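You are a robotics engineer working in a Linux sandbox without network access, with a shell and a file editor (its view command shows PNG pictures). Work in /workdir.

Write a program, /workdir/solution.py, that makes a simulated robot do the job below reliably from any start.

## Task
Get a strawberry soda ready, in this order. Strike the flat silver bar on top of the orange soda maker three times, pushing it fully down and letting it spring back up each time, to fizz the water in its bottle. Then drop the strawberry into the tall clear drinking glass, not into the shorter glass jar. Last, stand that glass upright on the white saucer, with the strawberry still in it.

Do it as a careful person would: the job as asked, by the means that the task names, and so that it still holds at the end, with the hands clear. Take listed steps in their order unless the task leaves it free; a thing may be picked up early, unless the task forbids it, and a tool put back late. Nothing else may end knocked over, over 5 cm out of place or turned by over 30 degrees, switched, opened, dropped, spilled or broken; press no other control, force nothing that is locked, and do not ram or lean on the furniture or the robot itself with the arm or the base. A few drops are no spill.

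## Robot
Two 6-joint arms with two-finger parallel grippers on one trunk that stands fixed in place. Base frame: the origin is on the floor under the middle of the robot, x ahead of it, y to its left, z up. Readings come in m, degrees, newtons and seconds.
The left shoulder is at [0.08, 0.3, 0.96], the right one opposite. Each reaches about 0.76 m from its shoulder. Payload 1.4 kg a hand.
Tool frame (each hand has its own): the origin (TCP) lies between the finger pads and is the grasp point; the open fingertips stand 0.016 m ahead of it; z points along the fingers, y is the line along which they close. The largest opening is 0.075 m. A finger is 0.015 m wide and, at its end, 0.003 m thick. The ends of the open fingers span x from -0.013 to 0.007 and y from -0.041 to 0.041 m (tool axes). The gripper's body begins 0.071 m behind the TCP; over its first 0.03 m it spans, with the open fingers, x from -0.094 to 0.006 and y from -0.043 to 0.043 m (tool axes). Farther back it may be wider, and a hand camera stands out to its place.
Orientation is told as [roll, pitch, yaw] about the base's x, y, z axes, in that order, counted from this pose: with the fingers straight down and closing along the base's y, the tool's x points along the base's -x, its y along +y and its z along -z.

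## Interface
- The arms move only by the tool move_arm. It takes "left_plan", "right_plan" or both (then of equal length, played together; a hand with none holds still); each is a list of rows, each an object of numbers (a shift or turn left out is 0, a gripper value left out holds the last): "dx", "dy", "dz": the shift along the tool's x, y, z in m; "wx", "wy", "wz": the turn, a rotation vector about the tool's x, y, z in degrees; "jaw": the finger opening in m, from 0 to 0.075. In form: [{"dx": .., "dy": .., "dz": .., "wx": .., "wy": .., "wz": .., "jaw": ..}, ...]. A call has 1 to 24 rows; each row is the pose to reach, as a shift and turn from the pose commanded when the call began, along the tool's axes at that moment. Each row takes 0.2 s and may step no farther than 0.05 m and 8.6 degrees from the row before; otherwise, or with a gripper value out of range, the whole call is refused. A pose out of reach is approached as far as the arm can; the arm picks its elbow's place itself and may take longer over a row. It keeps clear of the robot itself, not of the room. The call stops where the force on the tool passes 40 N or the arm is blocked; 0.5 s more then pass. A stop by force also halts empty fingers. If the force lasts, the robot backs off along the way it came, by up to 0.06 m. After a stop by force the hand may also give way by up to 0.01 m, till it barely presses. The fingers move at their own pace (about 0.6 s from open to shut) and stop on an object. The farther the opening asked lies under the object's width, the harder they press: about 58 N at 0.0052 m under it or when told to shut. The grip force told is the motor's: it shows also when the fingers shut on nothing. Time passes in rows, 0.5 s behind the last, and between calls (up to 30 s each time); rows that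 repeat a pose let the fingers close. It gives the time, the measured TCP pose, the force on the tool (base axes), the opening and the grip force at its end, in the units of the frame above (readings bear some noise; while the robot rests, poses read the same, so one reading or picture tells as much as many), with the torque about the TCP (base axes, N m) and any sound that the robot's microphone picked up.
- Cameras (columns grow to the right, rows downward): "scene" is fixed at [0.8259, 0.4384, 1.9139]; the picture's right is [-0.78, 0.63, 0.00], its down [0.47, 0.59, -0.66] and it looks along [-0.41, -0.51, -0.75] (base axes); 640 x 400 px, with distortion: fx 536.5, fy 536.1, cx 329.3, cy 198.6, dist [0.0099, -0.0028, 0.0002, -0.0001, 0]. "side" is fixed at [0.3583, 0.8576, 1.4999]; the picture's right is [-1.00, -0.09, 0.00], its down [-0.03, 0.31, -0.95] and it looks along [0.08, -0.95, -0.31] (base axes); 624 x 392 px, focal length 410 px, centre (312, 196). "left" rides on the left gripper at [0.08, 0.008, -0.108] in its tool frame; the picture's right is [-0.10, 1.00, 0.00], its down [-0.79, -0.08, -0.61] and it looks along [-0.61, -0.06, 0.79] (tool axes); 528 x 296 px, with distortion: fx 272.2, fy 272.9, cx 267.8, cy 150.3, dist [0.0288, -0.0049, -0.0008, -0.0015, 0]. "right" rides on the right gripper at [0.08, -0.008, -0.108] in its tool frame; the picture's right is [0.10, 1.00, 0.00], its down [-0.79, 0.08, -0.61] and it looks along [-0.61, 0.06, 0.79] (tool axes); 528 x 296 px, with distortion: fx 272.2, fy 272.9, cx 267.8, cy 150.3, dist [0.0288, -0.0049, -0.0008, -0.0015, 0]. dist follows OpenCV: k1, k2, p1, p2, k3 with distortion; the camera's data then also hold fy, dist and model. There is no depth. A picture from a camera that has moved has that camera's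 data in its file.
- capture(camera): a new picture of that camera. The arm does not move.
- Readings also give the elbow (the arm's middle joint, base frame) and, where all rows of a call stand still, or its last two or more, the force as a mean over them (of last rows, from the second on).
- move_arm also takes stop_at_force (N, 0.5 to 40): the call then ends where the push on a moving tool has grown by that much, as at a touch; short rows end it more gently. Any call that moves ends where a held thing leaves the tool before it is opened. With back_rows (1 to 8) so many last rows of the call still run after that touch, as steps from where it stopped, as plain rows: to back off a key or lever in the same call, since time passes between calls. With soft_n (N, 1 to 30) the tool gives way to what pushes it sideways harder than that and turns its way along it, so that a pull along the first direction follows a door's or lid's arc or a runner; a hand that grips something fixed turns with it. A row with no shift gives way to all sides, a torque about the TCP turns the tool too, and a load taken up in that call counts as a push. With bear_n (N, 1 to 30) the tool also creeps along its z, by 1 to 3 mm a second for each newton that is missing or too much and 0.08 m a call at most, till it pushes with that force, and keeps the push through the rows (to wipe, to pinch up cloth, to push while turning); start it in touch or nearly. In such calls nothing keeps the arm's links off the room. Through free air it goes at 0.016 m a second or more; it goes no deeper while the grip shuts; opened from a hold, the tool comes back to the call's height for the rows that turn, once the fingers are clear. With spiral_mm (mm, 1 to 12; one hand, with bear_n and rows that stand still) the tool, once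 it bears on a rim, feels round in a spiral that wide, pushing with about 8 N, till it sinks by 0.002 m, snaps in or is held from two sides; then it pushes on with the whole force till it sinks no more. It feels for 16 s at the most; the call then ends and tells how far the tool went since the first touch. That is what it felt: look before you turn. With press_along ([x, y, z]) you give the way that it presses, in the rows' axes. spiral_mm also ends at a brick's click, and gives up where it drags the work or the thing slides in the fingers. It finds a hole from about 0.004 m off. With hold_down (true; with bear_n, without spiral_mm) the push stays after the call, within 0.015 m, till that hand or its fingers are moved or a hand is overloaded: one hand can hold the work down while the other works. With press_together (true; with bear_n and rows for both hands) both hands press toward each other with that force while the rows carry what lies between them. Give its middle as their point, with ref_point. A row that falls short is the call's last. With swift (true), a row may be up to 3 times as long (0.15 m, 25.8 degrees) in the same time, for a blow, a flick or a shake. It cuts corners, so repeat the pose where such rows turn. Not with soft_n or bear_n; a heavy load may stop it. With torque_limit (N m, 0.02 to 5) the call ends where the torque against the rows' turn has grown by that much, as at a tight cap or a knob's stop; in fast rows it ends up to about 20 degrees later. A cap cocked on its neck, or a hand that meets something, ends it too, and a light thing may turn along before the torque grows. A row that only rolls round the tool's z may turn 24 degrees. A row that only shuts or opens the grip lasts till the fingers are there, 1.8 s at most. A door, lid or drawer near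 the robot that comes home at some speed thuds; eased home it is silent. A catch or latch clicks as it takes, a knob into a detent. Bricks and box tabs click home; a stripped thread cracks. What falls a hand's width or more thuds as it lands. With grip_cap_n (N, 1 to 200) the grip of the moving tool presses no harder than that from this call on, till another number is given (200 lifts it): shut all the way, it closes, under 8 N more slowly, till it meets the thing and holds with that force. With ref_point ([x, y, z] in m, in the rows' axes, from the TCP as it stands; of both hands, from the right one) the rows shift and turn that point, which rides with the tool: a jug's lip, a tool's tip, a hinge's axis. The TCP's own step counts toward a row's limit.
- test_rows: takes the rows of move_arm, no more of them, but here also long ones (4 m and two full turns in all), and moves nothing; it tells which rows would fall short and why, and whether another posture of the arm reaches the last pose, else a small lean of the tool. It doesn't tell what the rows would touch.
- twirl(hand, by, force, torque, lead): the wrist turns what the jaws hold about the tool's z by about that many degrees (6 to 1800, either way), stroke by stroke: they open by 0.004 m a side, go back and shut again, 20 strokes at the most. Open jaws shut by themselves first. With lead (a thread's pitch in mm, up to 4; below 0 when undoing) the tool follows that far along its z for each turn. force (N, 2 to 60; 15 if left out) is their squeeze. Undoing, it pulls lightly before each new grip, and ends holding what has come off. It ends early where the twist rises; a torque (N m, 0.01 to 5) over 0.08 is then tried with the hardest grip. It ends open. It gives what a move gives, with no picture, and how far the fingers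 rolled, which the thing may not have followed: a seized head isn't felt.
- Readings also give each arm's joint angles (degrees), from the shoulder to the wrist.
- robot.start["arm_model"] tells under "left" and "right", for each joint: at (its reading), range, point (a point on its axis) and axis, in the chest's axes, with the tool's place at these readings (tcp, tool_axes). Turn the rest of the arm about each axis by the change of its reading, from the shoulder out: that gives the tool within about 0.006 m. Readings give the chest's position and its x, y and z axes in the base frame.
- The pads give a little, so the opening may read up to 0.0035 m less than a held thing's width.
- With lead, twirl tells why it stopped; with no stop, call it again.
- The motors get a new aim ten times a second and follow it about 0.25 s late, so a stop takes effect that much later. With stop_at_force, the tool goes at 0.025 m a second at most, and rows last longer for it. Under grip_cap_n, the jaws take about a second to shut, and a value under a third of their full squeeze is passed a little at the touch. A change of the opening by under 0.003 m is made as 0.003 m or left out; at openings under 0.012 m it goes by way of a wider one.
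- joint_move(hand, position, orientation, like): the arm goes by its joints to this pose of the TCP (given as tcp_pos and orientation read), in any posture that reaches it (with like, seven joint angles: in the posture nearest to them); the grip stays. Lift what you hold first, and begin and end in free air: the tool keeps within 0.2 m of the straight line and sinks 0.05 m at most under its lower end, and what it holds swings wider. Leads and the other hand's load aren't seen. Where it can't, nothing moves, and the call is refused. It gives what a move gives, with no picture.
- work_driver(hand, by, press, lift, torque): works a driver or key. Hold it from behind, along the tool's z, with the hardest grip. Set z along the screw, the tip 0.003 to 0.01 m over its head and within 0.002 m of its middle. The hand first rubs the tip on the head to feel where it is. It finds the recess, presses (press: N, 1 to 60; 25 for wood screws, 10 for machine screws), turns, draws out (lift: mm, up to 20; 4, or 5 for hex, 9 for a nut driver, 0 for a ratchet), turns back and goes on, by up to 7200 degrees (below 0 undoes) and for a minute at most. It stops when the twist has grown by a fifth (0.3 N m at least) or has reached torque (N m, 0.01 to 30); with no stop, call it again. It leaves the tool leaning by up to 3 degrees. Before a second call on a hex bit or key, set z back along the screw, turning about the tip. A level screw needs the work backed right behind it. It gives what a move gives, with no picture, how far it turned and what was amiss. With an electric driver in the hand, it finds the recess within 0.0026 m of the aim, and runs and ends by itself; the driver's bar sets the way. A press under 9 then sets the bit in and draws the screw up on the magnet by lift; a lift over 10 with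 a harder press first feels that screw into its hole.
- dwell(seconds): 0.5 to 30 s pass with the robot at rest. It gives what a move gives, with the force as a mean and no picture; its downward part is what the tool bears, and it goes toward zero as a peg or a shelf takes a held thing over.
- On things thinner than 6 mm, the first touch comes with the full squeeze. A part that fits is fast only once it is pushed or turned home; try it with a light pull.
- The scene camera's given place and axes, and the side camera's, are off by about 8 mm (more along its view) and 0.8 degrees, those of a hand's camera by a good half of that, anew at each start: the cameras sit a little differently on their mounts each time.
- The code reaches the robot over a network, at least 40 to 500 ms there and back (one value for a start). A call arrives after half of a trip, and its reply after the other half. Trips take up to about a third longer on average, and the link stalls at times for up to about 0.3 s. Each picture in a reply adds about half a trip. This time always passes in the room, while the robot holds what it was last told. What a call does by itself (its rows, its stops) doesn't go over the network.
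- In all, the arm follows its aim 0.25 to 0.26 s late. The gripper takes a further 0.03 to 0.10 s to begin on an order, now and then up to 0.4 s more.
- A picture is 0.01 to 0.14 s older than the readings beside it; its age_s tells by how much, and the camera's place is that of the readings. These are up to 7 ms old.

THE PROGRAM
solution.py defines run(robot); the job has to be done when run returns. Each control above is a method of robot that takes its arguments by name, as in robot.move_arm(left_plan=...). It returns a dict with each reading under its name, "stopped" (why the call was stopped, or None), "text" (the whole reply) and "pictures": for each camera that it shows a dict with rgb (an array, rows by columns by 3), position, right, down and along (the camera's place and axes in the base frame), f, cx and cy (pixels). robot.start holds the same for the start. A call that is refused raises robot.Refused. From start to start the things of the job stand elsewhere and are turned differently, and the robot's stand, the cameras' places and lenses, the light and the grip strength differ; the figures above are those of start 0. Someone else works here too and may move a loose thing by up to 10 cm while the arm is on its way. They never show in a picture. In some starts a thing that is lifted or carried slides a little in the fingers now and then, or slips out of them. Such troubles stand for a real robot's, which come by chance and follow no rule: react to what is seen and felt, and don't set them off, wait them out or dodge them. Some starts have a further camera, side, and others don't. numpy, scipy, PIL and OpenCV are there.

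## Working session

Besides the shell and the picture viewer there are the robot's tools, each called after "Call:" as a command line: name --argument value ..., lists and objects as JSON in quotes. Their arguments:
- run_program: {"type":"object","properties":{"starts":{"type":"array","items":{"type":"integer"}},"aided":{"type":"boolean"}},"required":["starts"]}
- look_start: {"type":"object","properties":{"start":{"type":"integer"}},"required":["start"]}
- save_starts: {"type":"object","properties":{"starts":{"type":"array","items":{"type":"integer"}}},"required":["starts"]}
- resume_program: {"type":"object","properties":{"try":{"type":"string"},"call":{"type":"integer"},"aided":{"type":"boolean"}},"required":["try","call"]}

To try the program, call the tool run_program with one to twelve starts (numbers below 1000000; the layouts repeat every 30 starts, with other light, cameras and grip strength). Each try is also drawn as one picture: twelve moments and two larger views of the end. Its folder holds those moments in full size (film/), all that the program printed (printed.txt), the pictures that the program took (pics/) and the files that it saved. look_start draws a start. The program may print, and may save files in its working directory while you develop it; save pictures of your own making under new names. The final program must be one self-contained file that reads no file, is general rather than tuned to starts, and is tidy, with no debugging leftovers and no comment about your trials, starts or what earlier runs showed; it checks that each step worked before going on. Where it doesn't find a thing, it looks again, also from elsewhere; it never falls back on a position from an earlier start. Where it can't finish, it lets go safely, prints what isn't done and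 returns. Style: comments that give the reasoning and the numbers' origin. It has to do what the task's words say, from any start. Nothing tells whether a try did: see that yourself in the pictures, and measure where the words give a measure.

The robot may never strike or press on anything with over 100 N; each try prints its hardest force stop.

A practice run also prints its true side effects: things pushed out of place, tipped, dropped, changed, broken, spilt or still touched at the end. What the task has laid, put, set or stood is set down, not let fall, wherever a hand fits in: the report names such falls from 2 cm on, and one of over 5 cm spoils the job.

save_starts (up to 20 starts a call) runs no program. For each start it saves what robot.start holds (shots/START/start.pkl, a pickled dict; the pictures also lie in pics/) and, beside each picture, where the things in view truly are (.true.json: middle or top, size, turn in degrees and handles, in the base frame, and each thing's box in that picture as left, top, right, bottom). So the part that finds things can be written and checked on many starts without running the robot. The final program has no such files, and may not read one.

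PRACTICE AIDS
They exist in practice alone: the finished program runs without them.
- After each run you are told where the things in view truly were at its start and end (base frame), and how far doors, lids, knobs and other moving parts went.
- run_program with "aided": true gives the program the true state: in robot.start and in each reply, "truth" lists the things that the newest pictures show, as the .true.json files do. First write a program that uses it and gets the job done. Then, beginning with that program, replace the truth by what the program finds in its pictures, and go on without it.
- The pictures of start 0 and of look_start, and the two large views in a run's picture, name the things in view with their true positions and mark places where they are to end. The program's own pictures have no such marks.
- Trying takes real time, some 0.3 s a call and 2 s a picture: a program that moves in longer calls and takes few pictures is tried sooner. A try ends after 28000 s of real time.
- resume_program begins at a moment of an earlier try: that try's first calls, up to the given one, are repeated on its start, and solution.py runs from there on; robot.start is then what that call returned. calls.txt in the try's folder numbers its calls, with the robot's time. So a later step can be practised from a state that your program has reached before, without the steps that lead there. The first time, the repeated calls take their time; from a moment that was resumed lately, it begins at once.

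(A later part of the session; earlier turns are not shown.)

Call:
run_program --starts '[15,19,22,24,25,26,28,29]' --aided true

```text
start 15: the program ran to its end; ended at 155 s after 70 calls; force stops 0; side effects: none; picture: runs/014_start15/film.png
truly, at the start (base frame, m): soda maker lever middle [0.716, 0.02, 1.245], turned to -0.0 degrees (shut 0.0, open 8.0); strawberry middle [0.367, 0.075, 0.905], turned -79.0 degrees; water glass middle [0.509, -0.048, 0.945], turned 10.0 degrees; saucer middle [0.431, 0.209, 0.902], turned 35.0 degrees; scrub brush middle [0.46, 0.44, 0.925], turned 90.0 degrees; spoon drawer middle [0.551, -0.335, 0.748], slid to 0.0 (shut 0.0, open 0.359); utensil drawer middle [0.55, 0.25, 0.748], slid to 0.0 (shut 0.0, open 0.359); yogurt jar middle [0.53, 0.58, 0.933], turned -90.0 degrees; water filter tap middle [0.68, 0.267, 1.068], turned to -0.0 degrees (shut 0.0, open 90.0); filtered water jug middle [0.715, 0.3, 0.964], turned -90.0 degrees; gravity water filter middle [0.73, 0.3, 0.989], turned -90.0 degrees; wrap drawer middle [0.545, 0.25, 0.518], slid to 0.0 (shut 0.0, open 0.359); ice maker button middle [0.626, -0.46, 1.15], slid to -0.0 (shut 0.0, open 0.004)
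truly, at the end (base frame, m): soda maker lever middle [0.716, 0.02, 1.245], turned to -0.0 degrees (shut 0.0, open 8.0); strawberry middle [0.367, 0.075, 0.905], turned -79.0 degrees; water glass middle [0.509, -0.048, 0.945], turned 10.0 degrees; saucer middle [0.431, 0.209, 0.902], turned 35.0 degrees; scrub brush middle [0.46, 0.44, 0.925], turned 90.0 degrees; yogurt jar middle [0.53, 0.58, 0.933], turned -90.0 degrees; ice maker button middle [0.626, -0.46, 1.15], slid to -0.0 (shut 0.0, open 0.004); berry bowl middle [0.48, -0.7, 0.916], turned 90.0 degrees; yogurt maker button middle [0.638, 0.53, 0.934], slid to -0.0 (shut 0.0, open 0.004); yogurt starter cup middle [0.5, 0.74, 0.92], turned 90.0 degrees; ice maker water jug middle [0.659, -0.456, 0.995], turned -90.0 degrees
truly, parts that move: soda maker lever turns from 0 (shut) to 8 (open) degrees: -0 at the start, -0 to -0 on the way, -0 at the end; spoon drawer slides from 0 (shut) to 359 (open) mm: 0 at the start, 0 to 0 on the way, 0 at the end; utensil drawer slides from 0 (shut) to 359 (open) mm: 0 at the start, 0 to 0 on the way, 0 at the end; water filter tap turns from 0 (shut) to 90 (open) degrees: -0 at the start, -0 to -0 on the way, -0 at the end; wrap drawer slides from 0 (shut) to 359 (open) mm: 0 at the start, 0 to 0 on the way, 0 at the end; ice maker button slides from 0 (shut) to 4 (open) mm: -0 at the start, -0 to -0 on the way, -0 at the end; soda maker seal slides from 0 (shut) to 8 (open) mm: -0 at the start, -0 to -0 on the way, -0 at the end; yogurt maker button slides from 0 (shut) to 4 (open) mm: -0 at the start, -0 to -0 on the way, -0 at the end
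Not done: find the things; strike the bar three times; drop the strawberry into the glass; stand the glass on the saucer (the glass is nowhere to be seen).
cpu 76

start 19: the program ran to its end; ended at 247 s after 149 calls; force stops 0; side effects: none; picture: runs/014_start19/film.png
truly, at the start (base frame, m): soda maker lever middle [0.716, 0.02, 1.245], turned to -0.0 degrees (shut 0.0, open 8.0); strawberry middle [0.451, -0.078, 0.905], turned -75.0 degrees; water glass middle [0.393, -0.178, 0.945], turned 9.0 degrees; saucer middle [0.434, 0.175, 0.902], turned 28.0 degrees; scrub brush middle [0.46, 0.44, 0.925], turned 90.0 degrees; spoon drawer middle [0.551, -0.335, 0.748], slid to 0.0 (shut 0.0, open 0.359); utensil drawer middle [0.55, 0.25, 0.748], slid to 0.0 (shut 0.0, open 0.359); yogurt jar middle [0.53, 0.58, 0.933], turned -90.0 degrees; ice bin middle [0.66, -0.344, 0.965], turned -90.0 degrees; ice maker water jug middle [0.659, -0.456, 0.995], turned -90.0 degrees; yogurt maker button middle [0.638, 0.53, 0.934], slid to -0.0 (shut 0.0, open 0.004); filtered water jug middle [0.715, 0.3, 0.964], turned -90.0 degrees; gravity water filter middle [0.73, 0.3, 0.989], turned -90.0 degrees; berry bowl middle [0.48, -0.7, 0.916], turned 90.0 degrees; wrap drawer middle [0.545, 0.25, 0.518], slid to 0.0 (shut 0.0, open 0.359); ice maker button middle [0.626, -0.46, 1.15], slid to -0.0 (shut 0.0, open 0.004)
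truly, at the end (base frame, m): soda maker lever middle [0.716, 0.02, 1.245], turned to -0.0 degrees (shut 0.0, open 8.0); strawberry middle [0.451, 0.166, 0.921], turned 2.0 degrees; water glass middle [0.44, 0.175, 0.95], turned 46.0 degrees; saucer middle [0.434, 0.175, 0.902], turned 28.0 degrees; scrub brush middle [0.46, 0.44, 0.925], turned 90.0 degrees; yogurt jar middle [0.53, 0.58, 0.933], turned -90.0 degrees; ice maker button middle [0.626, -0.46, 1.15], slid to -0.0 (shut 0.0, open 0.004); berry bowl middle [0.48, -0.7, 0.916], turned 90.0 degrees; ice maker water jug middle [0.659, -0.456, 0.995], turned -90.0 degrees; yogurt maker button middle [0.638, 0.53, 0.934], slid to -0.0 (shut 0.0, open 0.004); yogurt starter cup middle [0.5, 0.74, 0.92], turned 90.0 degrees; ice bin middle [0.66, -0.344, 0.965], turned -90.0 degrees
truly, parts that move: soda maker lever turns from 0 (shut) to 8 (open) degrees: -0 at the start, -0 to 7.3 on the way, -0 at the end; spoon drawer slides from 0 (shut) to 359 (open) mm: 0 at the start, 0 to 0 on the way, 0 at the end; utensil drawer slides from 0 (shut) to 359 (open) mm: 0 at the start, 0 to 0 on the way, 0 at the end; yogurt maker button slides from 0 (shut) to 4 (open) mm: -0 at the start, -0 to -0 on the way, -0 at the end; wrap drawer slides from 0 (shut) to 359 (open) mm: 0 at the start, 0 to 0 on the way, 0 at the end; ice maker button slides from 0 (shut) to 4 (open) mm: -0 at the start, -0 to -0 on the way, -0 at the end; water filter tap turns from 0 (shut) to 90 (open) degrees: -0 at the start, -0 to -0 on the way, -0 at the end; soda maker seal slides from 0 (shut) to 8 (open) mm: -0 at the start, -0 to 6.8 on the way, -0 at the end
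cpu 55

start 22: the program ran to its end; ended at 197 s after 146 calls; force stops 0; side effects: none; picture: runs/014_start22/film.png
truly, at the start (base frame, m): soda maker lever middle [0.716, 0.02, 1.245], turned to -0.0 degrees (shut 0.0, open 8.0); strawberry middle [0.5, -0.026, 0.905], turned -40.0 degrees; water glass middle [0.388, -0.132, 0.945], turned 135.0 degrees; saucer middle [0.518, 0.106, 0.902], turned -1.0 degrees; scrub brush middle [0.46, 0.44, 0.925], turned 90.0 degrees; utensil drawer middle [0.55, 0.25, 0.748], slid to 0.0 (shut 0.0, open 0.359); spoon drawer middle [0.551, -0.335, 0.748], slid to 0.0 (shut 0.0, open 0.359); yogurt jar middle [0.53, 0.58, 0.933], turned -90.0 degrees; ice bin middle [0.66, -0.344, 0.965], turned -90.0 degrees; ice maker water jug middle [0.659, -0.456, 0.995], turned -90.0 degrees; yogurt maker button middle [0.638, 0.53, 0.934], slid to -0.0 (shut 0.0, open 0.004); filtered water jug middle [0.715, 0.3, 0.964], turned -90.0 degrees; gravity water filter middle [0.73, 0.3, 0.989], turned -90.0 degrees; berry bowl middle [0.48, -0.7, 0.916], turned 90.0 degrees; wrap drawer middle [0.545, 0.25, 0.518], slid to 0.0 (shut 0.0, open 0.359)
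truly, at the end (base frame, m): soda maker lever middle [0.716, 0.02, 1.245], turned to -0.0 degrees (shut 0.0, open 8.0); strawberry middle [0.518, 0.105, 0.919], turned 21.0 degrees; water glass middle [0.518, 0.106, 0.95], turned 170.0 degrees; saucer middle [0.518, 0.106, 0.902], turned -1.0 degrees; scrub brush middle [0.46, 0.44, 0.925], turned 90.0 degrees; yogurt jar middle [0.53, 0.58, 0.933], turned -90.0 degrees; berry bowl middle [0.48, -0.7, 0.916], turned 90.0 degrees; yogurt maker button middle [0.638, 0.53, 0.934], slid to -0.0 (shut 0.0, open 0.004); yogurt starter cup middle [0.5, 0.74, 0.92], turned 90.0 degrees; ice maker water jug middle [0.659, -0.456, 0.995], turned -90.0 degrees; water filter tap middle [0.68, 0.267, 1.068], turned to -0.0 degrees (shut 0.0, open 90.0)
truly, parts that move: soda maker lever turns from 0 (shut) to 8 (open) degrees: -0 at the start, -0 to 7.3 on the way, -0 at the end; utensil drawer slides from 0 (shut) to 359 (open) mm: 0 at the start, 0 to 0 on the way, 0 at the end; spoon drawer slides from 0 (shut) to 359 (open) mm: 0 at the start, 0 to 0 on the way, 0 at the end; yogurt maker button slides from 0 (shut) to 4 (open) mm: -0 at the start, -0 to -0 on the way, -0 at the end; wrap drawer slides from 0 (shut) to 359 (open) mm: 0 at the start, 0 to 0 on the way, 0 at the end; water filter tap turns from 0 (shut) to 90 (open) degrees: -0 at the start, -0 to -0 on the way, -0 at the end; soda maker seal slides from 0 (shut) to 8 (open) mm: -0 at the start, -0 to 6.8 on the way, -0 at the end; ice maker button slides from 0 (shut) to 4 (open) mm: -0 at the start, -0 to -0 on the way, -0 at the end
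cpu 48

start 24: the program ran to its end; ended at 217 s after 149 calls; force stops 1, the hardest at 40 N; side effects: none; picture: runs/014_start24/film.png
truly, at the start (base frame, m): soda maker lever middle [0.716, 0.22, 1.245], turned to -0.0 degrees (shut 0.0, open 8.0); strawberry middle [0.467, 0.26, 0.905], turned 102.0 degrees; water glass middle [0.409, 0.087, 0.945], turned 73.0 degrees; saucer middle [0.516, 0.443, 0.902], turned -34.0 degrees; berry bowl middle [0.48, -0.5, 0.916], turned 90.0 degrees; utensil drawer middle [0.55, 0.45, 0.748], slid to 0.0 (shut 0.0, open 0.359); spoon drawer middle [0.551, -0.135, 0.748], slid to 0.0 (shut 0.0, open 0.359); ice maker water jug middle [0.659, -0.256, 0.995], turned -90.0 degrees; scrub brush middle [0.46, 0.64, 0.925], turned 90.0 degrees; soda maker bottle middle [0.68, 0.22, 1.012], turned -90.0 degrees; ice bin middle [0.66, -0.144, 0.965], turned -90.0 degrees; water filter tap middle [0.68, 0.467, 1.068], turned to -0.0 degrees (shut 0.0, open 90.0)
truly, at the end (base frame, m): soda maker lever middle [0.716, 0.22, 1.245], turned to -0.0 degrees (shut 0.0, open 8.0); strawberry middle [0.533, 0.443, 0.92], turned 116.0 degrees; water glass middle [0.52, 0.443, 0.95], turned 122.0 degrees; saucer middle [0.516, 0.443, 0.902], turned -34.0 degrees; berry bowl middle [0.48, -0.5, 0.916], turned 90.0 degrees; scrub brush middle [0.46, 0.64, 0.925], turned 90.0 degrees; brown egg middle [0.505, -0.731, 0.922], turned 90.0 degrees; water filter tap middle [0.68, 0.467, 1.068], turned to -0.0 degrees (shut 0.0, open 90.0); blender speed dial middle [0.657, -0.58, 0.975], turned to 0.0 degrees (shut 0.0, open 120.0)
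truly, parts that move: soda maker lever turns from 0 (shut) to 8 (open) degrees: -0 at the start, -0 to 7.3 on the way, -0 at the end; utensil drawer slides from 0 (shut) to 359 (open) mm: 0 at the start, 0 to 0 on the way, 0 at the end; spoon drawer slides from 0 (shut) to 359 (open) mm: 0 at the start, 0 to 0 on the way, 0 at the end; water filter tap turns from 0 (shut) to 90 (open) degrees: -0 at the start, -0 to -0 on the way, -0 at the end; soda maker seal slides from 0 (shut) to 8 (open) mm: -0 at the start, -0 to 6.8 on the way, -0 at the end; blender speed dial turns from 0 (shut) to 120 (open) degrees: 0 at the start, 0 to 0 on the way, 0 at the end; ice maker button slides from 0 (shut) to 4 (open) mm: -0 at the start, -0 to -0 on the way, -0 at the end; yogurt maker button slides from 0 (shut) to 4 (open) mm: -0 at the start, -0 to -0 on the way, -0 at the end
cpu 43

start 25: the program ran to its end; ended at 231 s after 152 calls; force stops 0; side effects: none; picture: runs/014_start25/film.png
truly, at the start (base frame, m): soda maker lever middle [0.766, 0.17, 1.245], turned to -0.0 degrees (shut 0.0, open 8.0); strawberry middle [0.552, 0.246, 0.905], turned -150.0 degrees; water glass middle [0.469, 0.112, 0.945], turned -172.0 degrees; saucer middle [0.583, 0.383, 0.902], turned 3.0 degrees; berry bowl middle [0.53, -0.55, 0.916], turned 90.0 degrees; spoon drawer middle [0.601, -0.185, 0.748], slid to 0.0 (shut 0.0, open 0.359); utensil drawer middle [0.6, 0.4, 0.748], slid to 0.0 (shut 0.0, open 0.359); scrub brush middle [0.51, 0.59, 0.925], turned 90.0 degrees; ice maker water jug middle [0.709, -0.306, 0.995], turned -90.0 degrees; ice bin middle [0.71, -0.194, 0.965], turned -90.0 degrees
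truly, at the end (base frame, m): soda maker lever middle [0.766, 0.17, 1.245], turned to -0.0 degrees (shut 0.0, open 8.0); strawberry middle [0.597, 0.376, 0.921], turned -125.0 degrees; water glass middle [0.582, 0.377, 0.95], turned -142.0 degrees; saucer middle [0.583, 0.383, 0.902], turned 3.0 degrees; berry bowl middle [0.53, -0.55, 0.916], turned 90.0 degrees; scrub brush middle [0.51, 0.59, 0.925], turned 90.0 degrees; ice maker button middle [0.676, -0.31, 1.15], slid to -0.0 (shut 0.0, open 0.004)
truly, parts that move: soda maker lever turns from 0 (shut) to 8 (open) degrees: -0 at the start, -0 to 7.3 on the way, -0 at the end; spoon drawer slides from 0 (shut) to 359 (open) mm: 0 at the start, 0 to 0 on the way, 0 at the end; utensil drawer slides from 0 (shut) to 359 (open) mm: 0 at the start, 0 to 0 on the way, 0 at the end; water filter tap turns from 0 (shut) to 90 (open) degrees: -0 at the start, -0 to -0 on the way, -0 at the end; soda maker seal slides from 0 (shut) to 8 (open) mm: -0 at the start, -0 to 6.8 on the way, -0 at the end; ice maker button slides from 0 (shut) to 4 (open) mm: -0 at the start, -0 to -0 on the way, -0 at the end; yogurt maker button slides from 0 (shut) to 4 (open) mm: -0 at the start, -0 to -0 on the way, -0 at the end; wrap drawer slides from 0 (shut) to 359 (open) mm: 0 at the start, 0 to 0 on the way, 0 at the end
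cpu 47

start 26: the program ran to its end; ended at 224 s after 152 calls; force stops 0; side effects: none; picture: runs/014_start26/film.png
truly, at the start (base frame, m): soda maker lever middle [0.716, 0.02, 1.245], turned to -0.0 degrees (shut 0.0, open 8.0); strawberry middle [0.441, 0.008, 0.905], turned 3.0 degrees; water glass middle [0.436, -0.24, 0.945], turned -96.0 degrees; saucer middle [0.498, 0.148, 0.902], turned 105.0 degrees; scrub brush middle [0.46, 0.44, 0.925], turned 90.0 degrees; spoon drawer middle [0.551, -0.335, 0.748], slid to 0.0 (shut 0.0, open 0.359); utensil drawer middle [0.55, 0.25, 0.748], slid to 0.0 (shut 0.0, open 0.359); yogurt jar middle [0.53, 0.58, 0.933], turned -90.0 degrees; ice bin middle [0.66, -0.344, 0.965], turned -90.0 degrees; ice maker water jug middle [0.659, -0.456, 0.995], turned -90.0 degrees; yogurt maker button middle [0.638, 0.53, 0.934], slid to -0.0 (shut 0.0, open 0.004); filtered water jug middle [0.715, 0.3, 0.964], turned -90.0 degrees; gravity water filter middle [0.73, 0.3, 0.989], turned -90.0 degrees; wrap drawer middle [0.545, 0.25, 0.518], slid to 0.0 (shut 0.0, open 0.359)
truly, at the end (base frame, m): soda maker lever middle [0.716, 0.02, 1.245], turned to -0.0 degrees (shut 0.0, open 8.0); strawberry middle [0.513, 0.152, 0.92], turned 12.0 degrees; water glass middle [0.501, 0.153, 0.95], turned -63.0 degrees; saucer middle [0.498, 0.148, 0.902], turned 105.0 degrees; scrub brush middle [0.46, 0.44, 0.925], turned 90.0 degrees; yogurt jar middle [0.53, 0.58, 0.933], turned -90.0 degrees; ice maker button middle [0.626, -0.46, 1.15], slid to -0.0 (shut 0.0, open 0.004); berry bowl middle [0.48, -0.7, 0.916], turned 90.0 degrees; ice maker water jug middle [0.659, -0.456, 0.995], turned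 -90.0 degrees; yogurt starter cup middle [0.5, 0.74, 0.92], turned 90.0 degrees; yogurt maker button middle [0.638, 0.53, 0.934], slid to -0.0 (shut 0.0, open 0.004); ice bin middle [0.66, -0.344, 0.965], turned -90.0 degrees
truly, parts that move: soda maker lever turns from 0 (shut) to 8 (open) degrees: -0 at the start, -0 to 7.1 on the way, -0 at the end; spoon drawer slides from 0 (shut) to 359 (open) mm: 0 at the start, 0 to 0 on the way, 0 at the end; utensil drawer slides from 0 (shut) to 359 (open) mm: 0 at the start, 0 to 0 on the way, 0 at the end; yogurt maker button slides from 0 (shut) to 4 (open) mm: -0 at the start, -0 to -0 on the way, -0 at the end; wrap drawer slides from 0 (shut) to 359 (open) mm: 0 at the start, 0 to 0 on the way, 0 at the end; ice maker button slides from 0 (shut) to 4 (open) mm: -0 at the start, -0 to -0 on the way, -0 at the end; water filter tap turns from 0 (shut) to 90 (open) degrees: -0 at the start, -0 to -0 on the way, -0 at the end; soda maker seal slides from 0 (shut) to 8 (open) mm: -0 at the start, -0 to 6.6 on the way, -0 at the end
cpu 52

start 28: the program ran to its end; ended at 409 s after 312 calls; force stops 1, the hardest at 40 N; side effects: none; picture: runs/014_start28/film.png
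truly, at the start (base frame, m): soda maker lever middle [0.716, -0.08, 1.245], turned to -0.0 degrees (shut 0.0, open 8.0); strawberry middle [0.541, -0.027, 0.905], turned 72.0 degrees; water glass middle [0.388, -0.206, 0.945], turned 15.0 degrees; saucer middle [0.522, 0.126, 0.902], turned 10.0 degrees; scrub brush middle [0.46, 0.34, 0.925], turned 90.0 degrees; yogurt jar middle [0.53, 0.48, 0.933], turned -90.0 degrees; spoon drawer middle [0.551, -0.435, 0.748], slid to 0.0 (shut 0.0, open 0.359); utensil drawer middle [0.55, 0.15, 0.748], slid to 0.0 (shut 0.0, open 0.359); yogurt maker button middle [0.638, 0.43, 0.934], slid to -0.0 (shut 0.0, open 0.004); ice bin middle [0.66, -0.444, 0.965], turned -90.0 degrees; yogurt starter cup middle [0.5, 0.64, 0.92], turned 90.0 degrees; ice maker water jug middle [0.659, -0.556, 0.995], turned -90.0 degrees; filtered water jug middle [0.715, 0.2, 0.964], turned -90.0 degrees; water filter tap middle [0.68, 0.167, 1.068], turned to -0.0 degrees (shut 0.0, open 90.0); gravity water filter middle [0.73, 0.2, 0.989], turned -90.0 degrees; yogurt maker middle [0.715, 0.48, 0.955], turned -90.0 degrees
truly, at the end (base frame, m): soda maker lever middle [0.716, -0.08, 1.245], turned to -0.0 degrees (shut 0.0, open 8.0); strawberry middle [0.526, 0.121, 0.922], turned 98.0 degrees; water glass middle [0.533, 0.119, 0.954], turned 48.0 degrees; saucer middle [0.522, 0.126, 0.902], turned 10.0 degrees; scrub brush middle [0.46, 0.34, 0.925], turned 90.0 degrees; yogurt jar middle [0.53, 0.48, 0.933], turned -90.0 degrees; yogurt starter cup middle [0.5, 0.64, 0.92], turned 90.0 degrees; ice maker button middle [0.626, -0.56, 1.15], slid to -0.0 (shut 0.0, open 0.004); yogurt maker button middle [0.638, 0.43, 0.934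], slid to -0.0 (shut 0.0, open 0.004); ice maker water jug middle [0.659, -0.556, 0.995], turned -90.0 degrees; ice bin middle [0.66, -0.444, 0.965], turned -90.0 degrees
truly, parts that move: soda maker lever turns from 0 (shut) to 8 (open) degrees: -0 at the start, -0 to 7.3 on the way, -0 at the end; spoon drawer slides from 0 (shut) to 359 (open) mm: 0 at the start, 0 to 0 on the way, 0 at the end; utensil drawer slides from 0 (shut) to 359 (open) mm: 0 at the start, 0 to 0 on the way, 0 at the end; yogurt maker button slides from 0 (shut) to 4 (open) mm: -0 at the start, -0 to -0 on the way, -0 at the end; water filter tap turns from 0 (shut) to 90 (open) degrees: -0 at the start, -0 to -0 on the way, -0 at the end; ice maker button slides from 0 (shut) to 4 (open) mm: -0 at the start, -0 to -0 on the way, -0 at the end; soda maker seal slides from 0 (shut) to 8 (open) mm: -0 at the start, -0 to 6.8 on the way, -0 at the end
Not done: stand the glass on the saucer (the glass isn't where it was).
cpu 72

start 29: the program ran to its end; ended at 289 s after 194 calls; force stops 0; side effects: none; picture: runs/014_start29/film.png
truly, at the start (base frame, m): soda maker lever middle [0.766, 0.22, 1.245], turned to -0.0 degrees (shut 0.0, open 8.0); strawberry middle [0.544, 0.153, 0.905], turned -20.0 degrees; water glass middle [0.539, -0.035, 0.945], turned -50.0 degrees; saucer middle [0.482, 0.391, 0.902], turned -158.0 degrees; berry bowl middle [0.53, -0.5, 0.916], turned 90.0 degrees; utensil drawer middle [0.6, 0.45, 0.748], slid to 0.0 (shut 0.0, open 0.359); spoon drawer middle [0.601, -0.135, 0.748], slid to 0.0 (shut 0.0, open 0.359); scrub brush middle [0.51, 0.64, 0.925], turned 90.0 degrees; ice maker water jug middle [0.709, -0.256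, 0.995], turned -90.0 degrees; soda maker bottle middle [0.73, 0.22, 1.012], turned -90.0 degrees; ice bin middle [0.71, -0.144, 0.965], turned -90.0 degrees
truly, at the end (base frame, m): soda maker lever middle [0.766, 0.22, 1.245], turned to -0.0 degrees (shut 0.0, open 8.0); strawberry middle [0.474, 0.394, 0.92], turned 15.0 degrees; water glass middle [0.482, 0.393, 0.95], turned -4.0 degrees; saucer middle [0.482, 0.391, 0.902], turned -158.0 degrees; berry bowl middle [0.53, -0.5, 0.916], turned 90.0 degrees; scrub brush middle [0.51, 0.64, 0.925], turned 90.0 degrees
truly, parts that move: soda maker lever turns from 0 (shut) to 8 (open) degrees: -0 at the start, -0 to 7.3 on the way, -0 at the end; utensil drawer slides from 0 (shut) to 359 (open) mm: 0 at the start, 0 to 0 on the way, 0 at the end; spoon drawer slides from 0 (shut) to 359 (open) mm: 0 at the start, 0 to 0 on the way, 0 at the end; soda maker seal slides from 0 (shut) to 8 (open) mm: -0 at the start, -0 to 6.8 on the way, -0 at the end; ice maker button slides from 0 (shut) to 4 (open) mm: -0 at the start, -0 to -0 on the way, -0 at the end; water filter tap turns from 0 (shut) to 90 (open) degrees: -0 at the start, -0 to -0 on the way, -0 at the end; yogurt maker button slides from 0 (shut) to 4 (open) mm: -0 at the start, -0 to -0 on the way, -0 at the end
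cpu 50
```

```bash
cd /workdir/dev && cat p0_head.py p1_vis.py
```

```text
"""Fizz the water, drop the strawberry into the glass, stand the glass on the saucer.

The fixed cameras only tell roughly where to look. The arms are soft and their readings are off
by up to a centimetre, so every touch is aimed from the camera on the hand that makes it.
Lengths are in m, in the base frame unless said otherwise.
"""
import contextlib
import itertools
from dataclasses import dataclass

import cv2
import numpy as np
from scipy.spatial.transform import Rotation

UP = np.array([0.0, 0.0, 1.0])

# Sizes of the kitchen and its things, as measured.
COUNTER = 0.89
GLASS_HEIGHT, GLASS_RADIUS, GLASS_FLOOR = 0.11, 0.036, 0.008
JAR_HEIGHT = 0.085
SAUCER_HEIGHT, SAUCER_RADIUS, SAUCER_FLOOR = 0.023, 0.07, 0.005
BERRY_RADIUS = 0.0135

# Where each arm's upright first axis meets the height of its shoulder.
BASES = {"left": np.array([0.06, 0.3, 0.96]), "right": np.array([0.06, -0.3, 0.96])}


def unit(vectors):
    return vectors / (np.linalg.norm(vectors, axis=-1, keepdims=True) + 1e-12)


def flat(vector):
    return vector * [1.0, 1.0, 0.0]


def apart(a, b):
    """Distance as seen from above."""
    return np.linalg.norm(flat(a - b), axis=-1)


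def spread_over(start, end, count):
    """A column of evenly spread values that keeps half a step off both ends."""
    return start + (end - start) * ((np.arange(count) + 0.5) / count)[:, None]


def in_working_area(places):
    """Ahead of the robot's stand, and no farther than a slanted hand reaches at the counter."""
    return (places[..., 0] > 0.25) & (np.minimum(*(apart(places, base) for base in BASES.values())) < 0.69)


# ---------------------------------------------------------------------------------------------
# Pictures
# ---------------------------------------------------------------------------------------------

class View:
    """One picture with its camera. Fitting needs only the steps across edges in a few layers."""

    def __init__(self, picture, doubt=0.015):
        self.eye = np.array(picture["position"], float)
        # A camera that is turned wrong sees the counter lean, but still from its own true height.
        self.lean, self.doubt = np.zeros(2), doubt  # rad
        self.height, self.height_doubt = self.eye[2] - COUNTER, 0.012
        self.axes = np.array([picture["right"], picture["down"], picture["along"]], float)
        self.focal = np.array([picture["f"], picture.get("fy", picture["f"])], float)
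        self.centre = np.array([picture["cx"], picture["cy"]], float)
        self.rgb = picture['rgb']; self.picture = picture  #DEV
        self.dist = np.array(picture.get("dist", np.zeros(5)), float)
        # Logarithms make steps independent of the lighting; the 8 tames the grain in shadows.
        red, green, blue = np.moveaxis(np.log(picture["rgb"].astype(np.float32) + 8), 2, 0)
        # The kitchen is mostly grey, so the median of a colour is the camera's cast.
        warm, yellow = (layer - np.median(layer) for layer in (red - green, green - blue))
        # (warm, yellow) is (1.2, 0.1) on the berry, (0.7, 0.5) on the soda maker and (0.4, 0.6)
        # on wood. In "tint" the marble's brown veins cancel, while glass and china add 0.02 a wall;
        # it is left out on and beside strong colours, which would drown that.
        loud = cv2.dilate((cv2.blur(warm, (3, 3)) > 0.3).astype(np.uint8), np.ones((5, 5), np.uint8)) > 0
        self.layers = {"light": (red + green + blue) / 3,
                       "tint": np.where(loud, np.nan, green - 0.65 * red - 0.35 * blue),
                       "plain": np.clip((0.3 - np.abs(warm + yellow)) / 0.15, 0, 1),
                       "red": warm - 1.5 * np.maximum(yellow, 0),
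                       "orange": np.clip(np.minimum(warm - 0.7 * yellow, yellow - 0.1) / 0.2, 0, 1)}
        self.open = np.ones(red.shape, bool)  # False where the fingers hide the room
        self.blurred = {}

    def trust(self, sighting):
        """Take the counter to lie as it did under a thing that was seen from much the same pose."""
        up = sighting.axes[:, 2]
        self.lean, self.doubt = up[:2] / up[2], 0.015
        self.height, self.height_doubt = (self.eye - sighting.place) @ up, 0.004
        return self

    def project(self, points):
        seen = (points - self.eye) @ self.axes.T
        depth = np.maximum(seen[..., 2], 0.005)
        x, y = np.clip(seen[..., 0] / depth, -2, 2), np.clip(seen[..., 1] / depth, -2, 2)
        k1, k2, p1, p2, k3 = self.dist
        r2 = x * x + y * y
        radial = 1 + r2 * (k1 + r2 * (k2 + r2 * k3))
        return np.stack([x * radial + 2 * p1 * x * y + p2 * (r2 + 2 * x * x),
                         y * radial + 2 * p2 * x * y + p1 * (r2 + 2 * y * y)], -1) * self.focal + self.centre

    def rays(self, pixels):
        ideal = (np.asarray(pixels, float) - self.centre) / self.focal
        ideal = cv2.undistortPoints(ideal.reshape(-1, 1, 2), np.eye(3), self.dist)[:, 0]
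        return unit(np.c_[ideal, np.ones(len(ideal))] @ self.axes)

    def pixels_per_metre(self, points):
        return self.focal[0] / np.maximum((points - self.eye) @ self.axes[2], 0.03)

    def hide(self, points):
        """Leave out what a convex body with these corners covers, and 3 px around it."""
        covered = np.zeros(self.open.shape, np.uint8)
        cv2.fillConvexPoly(covered, cv2.convexHull(np.round(self.project(points)).astype(np.int32)), 1)
        self.open &= cv2.dilate(covered, np.ones((7, 7), np.uint8)) == 0
        self.blurred = {}

    def sample(self, layer, blur, pixels):
        """Blurred values at rows of pixels; NaN where hidden or outside the picture."""
        if (layer, blur) not in self.blurred:
            known = self.open & np.isfinite(self.layers[layer])
            image = (cv2.GaussianBlur(np.where(known, self.layers[layer], 0), (0, 0), blur)
                     / (cv2.GaussianBlur(known.astype(np.float32), (0, 0), blur) + 1e-6))
            self.blurred[layer, blur] = np.where(known, image, np.nan).astype(np.float32)
        return cv2.remap(self.blurred[layer, blur], pixels.astype(np.float32), None,
                         cv2.INTER_LINEAR, borderValue=np.nan)

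    def edge(self, points, inward):
        """Pixels and inward normals of curves (a row each), given the way inward in the room."""
        pixels = self.project(points)
        normals = unit(np.gradient(pixels, axis=1))[..., ::-1] * [1, -1]
        normals *= np.sign((normals * (self.project(points + 1e-3 * inward) - pixels)).sum(-1, keepdims=True))
        return pixels, normals

    def step(self, layer, edge, width):
        """Inside minus outside, taken `width` px to either side of an edge."""
        pixels, normals = edge
        return (self.sample(layer, 0.6 * width, pixels + width * normals)
                - self.sample(layer, 0.6 * width, pixels - width * normals))

    def groove(self, layer, edge, width):
        """By how much a line is darker than the darker of its two sides, `width` px off."""
        pixels, normals = edge
        inside, line, outside = (self.sample(layer, 0.3 * width, pixels + side * width * normals) for side in (1, 0, -1))
        return np.minimum(inside, outside) - line


def refine(score, starts, spread, widths, count=200):
    """Climb score(tries, width) from each start by the cross-entropy method, from blurred to sharp."""
    noise = np.random.default_rng(0)
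    means = np.array(starts, float)[:, None]
    covers = np.diag(np.square(spread))[None]
    for width in np.repeat(widths, 4):
        tries = means + noise.standard_normal((count, len(spread))) @ np.linalg.cholesky(covers).swapaxes(1, 2)
        scores = score(tries.reshape(-1, len(spread)), width).reshape(-1, count, 1)
        steps = np.take_along_axis(tries, np.argsort(-scores, 1)[:, :count // 8], 1) - means
        covers = 0.3 * covers + 0.7 * steps.swapaxes(1, 2) @ steps / steps.shape[1]
        means = means + steps.mean(1, keepdims=True)
    return means[:, 0]
```

```bash
cd /workdir/dev && cat p2_find.py
```

```text
# ---------------------------------------------------------------------------------------------
# Finding things. A pose is (x, y, z of the foot, lean toward x, lean toward y[, turn]).
# ---------------------------------------------------------------------------------------------

@dataclass
class Sighting:
    place: np.ndarray   # the point under the thing's middle, on what it stands on
    axes: np.ndarray    # columns: the thing's own x, y and up
    score: float        # how well the picture bears it out: 0 not at all, about 0.8 at best
    share: float = 1.0  # the part of its outline that is in view

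    def point(self, own):
        return self.place + self.axes @ own


def axes_of(poses):
    up = unit(np.c_[poses[:, 3:5], np.ones(len(poses))])
    turn = poses[:, 5] if poses.shape[1] > 5 else np.zeros(len(poses))
    side = unit(np.cross(up, np.c_[np.cos(turn), np.sin(turn), np.zeros(len(poses))]))
    return np.stack([np.cross(side, up), side, up], -1)


def height_error(view, poses):
    return ((view.eye - poses[:, :3]) * axes_of(poses)[:, :, 2]).sum(1) - view.height


def oddness(view, poses):
    """Squared standard scores of poses, for things that stand upright on the counter."""
    return ((height_error(view, poses) / view.height_doubt) ** 2
            + ((poses[:, 3:5] - view.lean) ** 2).sum(1) / view.doubt ** 2)


def scatter(view, near, reach, count):
    """Likely poses of something upright, strewn over a disc of the counter."""
    noise = np.random.default_rng(0)
    angle, distance = noise.uniform(0, 2 * np.pi, count), reach * np.sqrt(noise.uniform(0, 1, count))
    poses = np.c_[near[0] + distance * np.cos(angle), near[1] + distance * np.sin(angle), np.zeros(count),
                  noise.normal(view.lean, 0.6 * view.doubt, (count, 2))]
    poses[:, 2] = height_error(view, poses) + noise.normal(0, view.height_doubt / 2, count)
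    return poses


class Lathe:
    """Points of a round thing, by radius, angle from the side facing the camera, and height."""

    def __init__(self, view, poses):
        self.foot, self.up = poses[:, None, :3], axes_of(poses)[:, None, :, 2]
        to_eye = view.eye - self.foot
        self.eye_height = (to_eye * self.up).sum(-1, keepdims=True)
        to_eye = to_eye - self.eye_height * self.up
        self.eye_distance = np.linalg.norm(to_eye, axis=-1, keepdims=True)
        self.near = unit(to_eye)
        self.side = np.cross(self.up, self.near)

    def at(self, radius, angle, height):
        return self.foot + radius * (np.cos(angle) * self.near + np.sin(angle) * self.side) + height * self.up


def like(step, expected):
    """About 1 for a step of the expected size; 0 for none, and for one far too big to be it."""
    ratio = step / expected
    return ratio / (1 + (ratio / 2) ** 4)


def glass_evidence(view, poses, width, height=GLASS_HEIGHT):
    """Rows of signs for a glass at each pose, about 1 each if it is there, and NaN where hidden."""
    def radius(level):
        # Of its hollow. The wall around that is 0.004 thick.
        return 0.026 + 0.006 * (level - GLASS_FLOOR) / (height - GLASS_FLOOR)

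    glass = Lathe(view, poses)
    graze = np.arccos(np.clip(radius(glass.eye_height) / glass.eye_distance, -0.99, 0.99))
    levels = spread_over(GLASS_FLOOR, height, 12)
    signs = []
    for hand in (1, -1):
        # From outside, each side shows as a step to darker, then a dark line where the tint sets in.
        outer, inner = (view.edge(glass.at(radius(levels) + wall, hand * graze, levels), -hand * glass.side)
                        for wall in (0.004, 0.0))
        signs += [np.tanh(-view.step("light", outer, width) / 0.15),
                  np.tanh(view.groove("light", inner, 2 * width) / 0.1),
                  like(view.step("tint", inner, width), 0.03)]
    near = spread_over(-0.85, 0.85, 12) * graze
    far = np.pi + spread_over(-0.85, 0.85, 12) * (np.pi - graze)
    # Across the floor's edge and either half of the rim, one more wall lies toward the other end.
    for angles, level, other in ((near, GLASS_FLOOR, height), (near, height, GLASS_FLOOR),
                                 (far, height, GLASS_FLOOR)):
        arc = glass.at(radius(level), angles, level)
        edge = view.edge(arc, glass.at(radius(other), angles, other) - arc)
        signs.append(like(view.step("tint", edge, width), 0.02))
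    # Jugs and bottles look much alike, but they stand on wood or coloured plastic.
    ground = view.sample("plain", 2, view.project(glass.at(0.04, spread_over(-2, 2, 10), 0)))
    return np.hstack(signs) * np.minimum(np.nan_to_num(ground, nan=1).mean(1, keepdims=True) + 0.2, 1)


def jar_evidence(view, poses, width):
    return glass_evidence(view, poses, width, JAR_HEIGHT)


def saucer_evidence(view, poses, width):
    """The rim is a little greener than the counter, and brighter (all that is left in glare)."""
    saucer = Lathe(view, poses)
    rim = saucer.at(SAUCER_RADIUS, spread_over(-np.pi, np.pi, 48), SAUCER_HEIGHT)
    edge = view.edge(rim, saucer.at(0, 0, SAUCER_HEIGHT) - rim)
    return (like(view.step("tint", edge, width), 0.02) + np.tanh(view.step("light", edge, width) / 0.15)) / 2


def best_apart(poses, scores, count):
    """The best poses of those that lie 0.015 or more from a better one."""
    chosen = []
    while len(chosen) < count and np.isfinite(scores).any():
        chosen.append(poses[np.argmax(scores)])
        scores = np.where(np.linalg.norm(poses[:, :3] - chosen[-1][:3], axis=1) < 0.015, -np.inf, scores)
    return chosen


def search(view, evidence, near, reach, keep=5):
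    """The best few fits of a round thing within `reach` of `near`, best first."""
    def fit(poses, width):
        return np.nan_to_num(evidence(view, poses, width)).mean(1) - 0.008 * oddness(view, poses)

    def score(poses, width):
        # Things mostly stay put, so a fit well over 0.015 from `near` has to be better by 0.12.
        return fit(poses, width) + 0.12 / (1 + (apart(poses[:, :3], near) / 0.015) ** 2)

    # From 8 mm, which draws in a rough guess, to 2 mm; but never finer than colours are sharp.
    widths = np.maximum(np.array([0.008, 0.005, 0.003, 0.002]) * view.pixels_per_metre(near), [3, 2.5, 2, 1.5])
    poses = np.vstack([scatter(view, near, 0.02, 2000), scatter(view, near, reach, int(min(4e5 * reach ** 2, 40000)))])
    poses = poses[in_working_area(poses[:, :3])][:30000]  # cv2.remap takes under 32768 rows
    if len(poses) == 0:
        return []
    spread = np.array([0.008] * 3 + [0.6 * view.doubt] * 2)
    poses = refine(score, best_apart(poses, score(poses, widths[0]), 24), spread, widths[:2], 64)
    poses = refine(score, best_apart(poses, score(poses, widths[1]), keep), spread / 2, widths[1:], 128)
    poses = poses[np.argsort(-score(poses, widths[2]))]
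    shares = np.isfinite(evidence(view, poses, widths[3])).mean(1)
    found = map(Sighting, poses[:, :3], axes_of(poses), fit(poses, widths[2]), shares)
    return [sighting for sighting in found if apart(sighting.place, near) < reach + 0.02 and in_working_area(sighting.place)]


def find_saucers(view, near, reach):
    return search(view, saucer_evidence, near, reach)


def find_glasses(view, near, reach):
    return search(view, glass_evidence, near, reach)


def is_jar(view, glass):
    """The jar is the same glass but shorter. A glass with its rim hidden fits as one a little better, too."""
    return any(jar.score > glass.score + 0.1 for jar in search(view, jar_evidence, glass.place, 0.04, keep=2))


# The berry's side, as (radius, height over its centre) when it stands on its leaves.
BERRY_PROFILE = np.array([(0.007, -0.0145), (0.0135, -0.0075), (0.011, 0.0045), (0.0025, 0.0155)])


def berry_extent(cosines):
    """How far the berry reaches from its centre in directions at these cosines to its axis."""
    cosines = np.clip(cosines, -1, 1)[..., None]
    return (BERRY_PROFILE[:, 0] * np.sqrt(1 - cosines ** 2) + BERRY_PROFILE[:, 1] * cosines).max(-1)


def fit_berry(view, outline):
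    """Place the berry so that it touches all planes that touch the outline, however it lies."""
    rays = view.rays(outline)
    middle = unit(rays.mean(0))
    across = unit(np.cross(middle, view.axes[0]))
    angles = spread_over(0, 2 * np.pi, 24)
    ways = np.cos(angles) * across + np.sin(angles) * np.cross(middle, across)
    slopes = (rays @ ways.T) / (rays @ middle)[:, None]
    # Where the outline runs along a finger or the picture's edge, it isn't the berry's own.
    free = cv2.erode(view.open.astype(np.uint8), np.ones((5, 5), np.uint8), borderValue=0)
    columns, rows = outline[slopes.argmax(0)].T
    own = free[rows, columns] > 0
    if own.sum() < 10:
        return None
    normals = unit(ways - slopes.max(0)[:, None] * middle)[own]
    distance = BERRY_RADIUS / np.mean(slopes.max(0))
    # The outline is good to about a pixel as a whole. The counter's height is the second gauge of
    # distance, good to 8 mm and to what the camera's doubtful tilt makes of the way there.
    edge_doubt = (distance / view.focal[0] + 0.0002) * np.sqrt(len(normals)) / 2
    counter_doubt = 0.008 + view.doubt * distance * np.linalg.norm(flat(middle))
    lies = np.vstack([UP, unit(np.random.default_rng(0).standard_normal((150, 3)))])
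    depths = berry_extent(-lies[:, 2])
    system = np.vstack([normals / edge_doubt, UP / counter_doubt])
    wanted = np.vstack([-berry_extent(normals @ lies.T) / edge_doubt,
                        (COUNTER + depths - view.eye[2]) / counter_doubt])
    centres = np.linalg.lstsq(system, wanted, rcond=None)[0]
    misfits = ((system @ centres - wanted) ** 2).sum(0)
    misfits[1:] += 0.15  # it stands unless the outline says otherwise
    best = np.argmin(misfits)
    return Sighting(view.eye + centres[:, best] - depths[best] * UP, np.eye(3),
                    0.8 * np.exp(-misfits[best] / 20), own.mean())


def find_berries(view, near, reach):
    red = cv2.GaussianBlur(view.layers["red"], (0, 0), 0.7)
    found = []
    outlines, _ = cv2.findContours(((red > 0.25) & view.open).astype(np.uint8),
                                   cv2.RETR_EXTERNAL, cv2.CHAIN_APPROX_NONE)
    for outline in outlines:
        left, top, width, height = cv2.boundingRect(outline)
        if cv2.contourArea(outline) >= 12 and red[top:top + height, left:left + width].max() > 0.55:
            found.append(fit_berry(view, outline[:, 0]))
    return sorted((berry for berry in found if berry and apart(berry.place, near) < reach),
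                  key=lambda berry: -berry.score)


def over_berry(view):
    """The line of sight over the top of the berry in a held glass, at worst the steepest in view."""
    # The hand's camera hangs upside down, and the glass fills the middle of its picture.
    column = int(view.centre[0])
    red = (view.layers["red"] > 0.25)[:int(view.centre[1]), column - 70:column + 70]
    _, _, patches, _ = cv2.connectedComponentsWithStats(red.astype(np.uint8))
    _, row = max([(100, 0)] + [(area, top + height) for _, top, _, height, area in patches[1:]])
    return view.rays([(column, row)])[0]


def block(low, high, rounding=0.0):
    """Points that span a box with rounded edges."""
    low, high = np.array(low), np.array(high)
    corner = (high - low) / 2 - rounding + rounding * unit(np.array(list(itertools.product((0, 1), repeat=3)))[1:])
    return np.vstack([(low + high) / 2 + corner * signs for signs in itertools.product((-1, 1), repeat=3)])


def pillar(x, *rings):
    """Points that span an upright round part, from its rings' (radius, height)."""
    angles = spread_over(0, 2 * np.pi, 20)
    return np.vstack([np.c_[x + radius * np.cos(angles), radius * np.sin(angles), np.full(20, height)]
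                      for radius, height in rings])


# The soda maker (x runs from its middle to its back), fitted to its outline in pictures. Each part
# has 1 if it is orange, and hides those before it: plate, column, bottle, head, bar.
MAKER_PARTS = [(block((-0.12, -0.065, 0.0), (0.12, 0.065, 0.02), 0.008), 1),
               (pillar(0.066, (0.048, 0.02), (0.048, 0.329)), 1),
               (pillar(-0.05, (0.04, 0.025), (0.04, 0.135), (0.019, 0.27)), 0),
               (block((-0.087, -0.037, 0.27), (0.05, 0.037, 0.329), 0.015), 1),
               (block((-0.1, -0.018, 0.352), (0.065, 0.018, 0.362)), 0)]
BAR_END = np.array([-0.09, 0.0, 0.362])  # on top of the bar, 0.01 from its free end


def find_makers(view, near, reach):
    """Draw the soda maker over the picture, and move it till it covers the orange."""
    orange = cv2.dilate(view.layers["orange"], np.ones((3, 3), np.uint8))  # its edges shine white
    gain = ((np.round(2 * orange) - 1) * view.open).astype(np.float32)
    size = np.count_nonzero(gain > 0)
    if size < 300:
        return []

    def tally(poses):
        """For each pose: the pixels in view that it covers, and of these the orange less the rest."""
        axes = axes_of(poses).transpose(0, 2, 1)
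        corners = [np.round(16 * view.project(poses[:, None, :3] + points @ axes)).astype(np.int32)
                   for points, _ in MAKER_PARTS]
        for k in range(len(poses)):
            drawn = np.zeros(gain.shape, np.uint8)
            for pixels, (_, colour) in zip(corners, MAKER_PARTS):
                cv2.fillConvexPoly(drawn, cv2.convexHull(pixels[k]), colour, cv2.LINE_8, 4)
            drawn &= view.open
            area = cv2.countNonZero(drawn)
            yield area, cv2.mean(gain, drawn)[0] * area

    def score(poses, _=None):
        # Its bottle faces the robot, give or take 0.3 rad.
        covered = np.array([value for _, value in tally(poses)]) / size
        return covered - 0.003 * (oddness(view, poses) + (poses[:, 5] / 0.3) ** 2)

    poses = np.pad(scatter(view, near, reach, 1500), ((0, 0), (0, 1)))
    spread = [0.02, 0.02, 0.012, 0.5 * view.doubt, 0.5 * view.doubt, 0.15]
    pose = refine(score, [poses[np.argmax(score(poses))]], spread, [None] * 4)
    area, value = next(tally(pose))
    return [Sighting(pose[0, :3], axes_of(pose)[0], 0.8 * value / max(area, 1000))]
```

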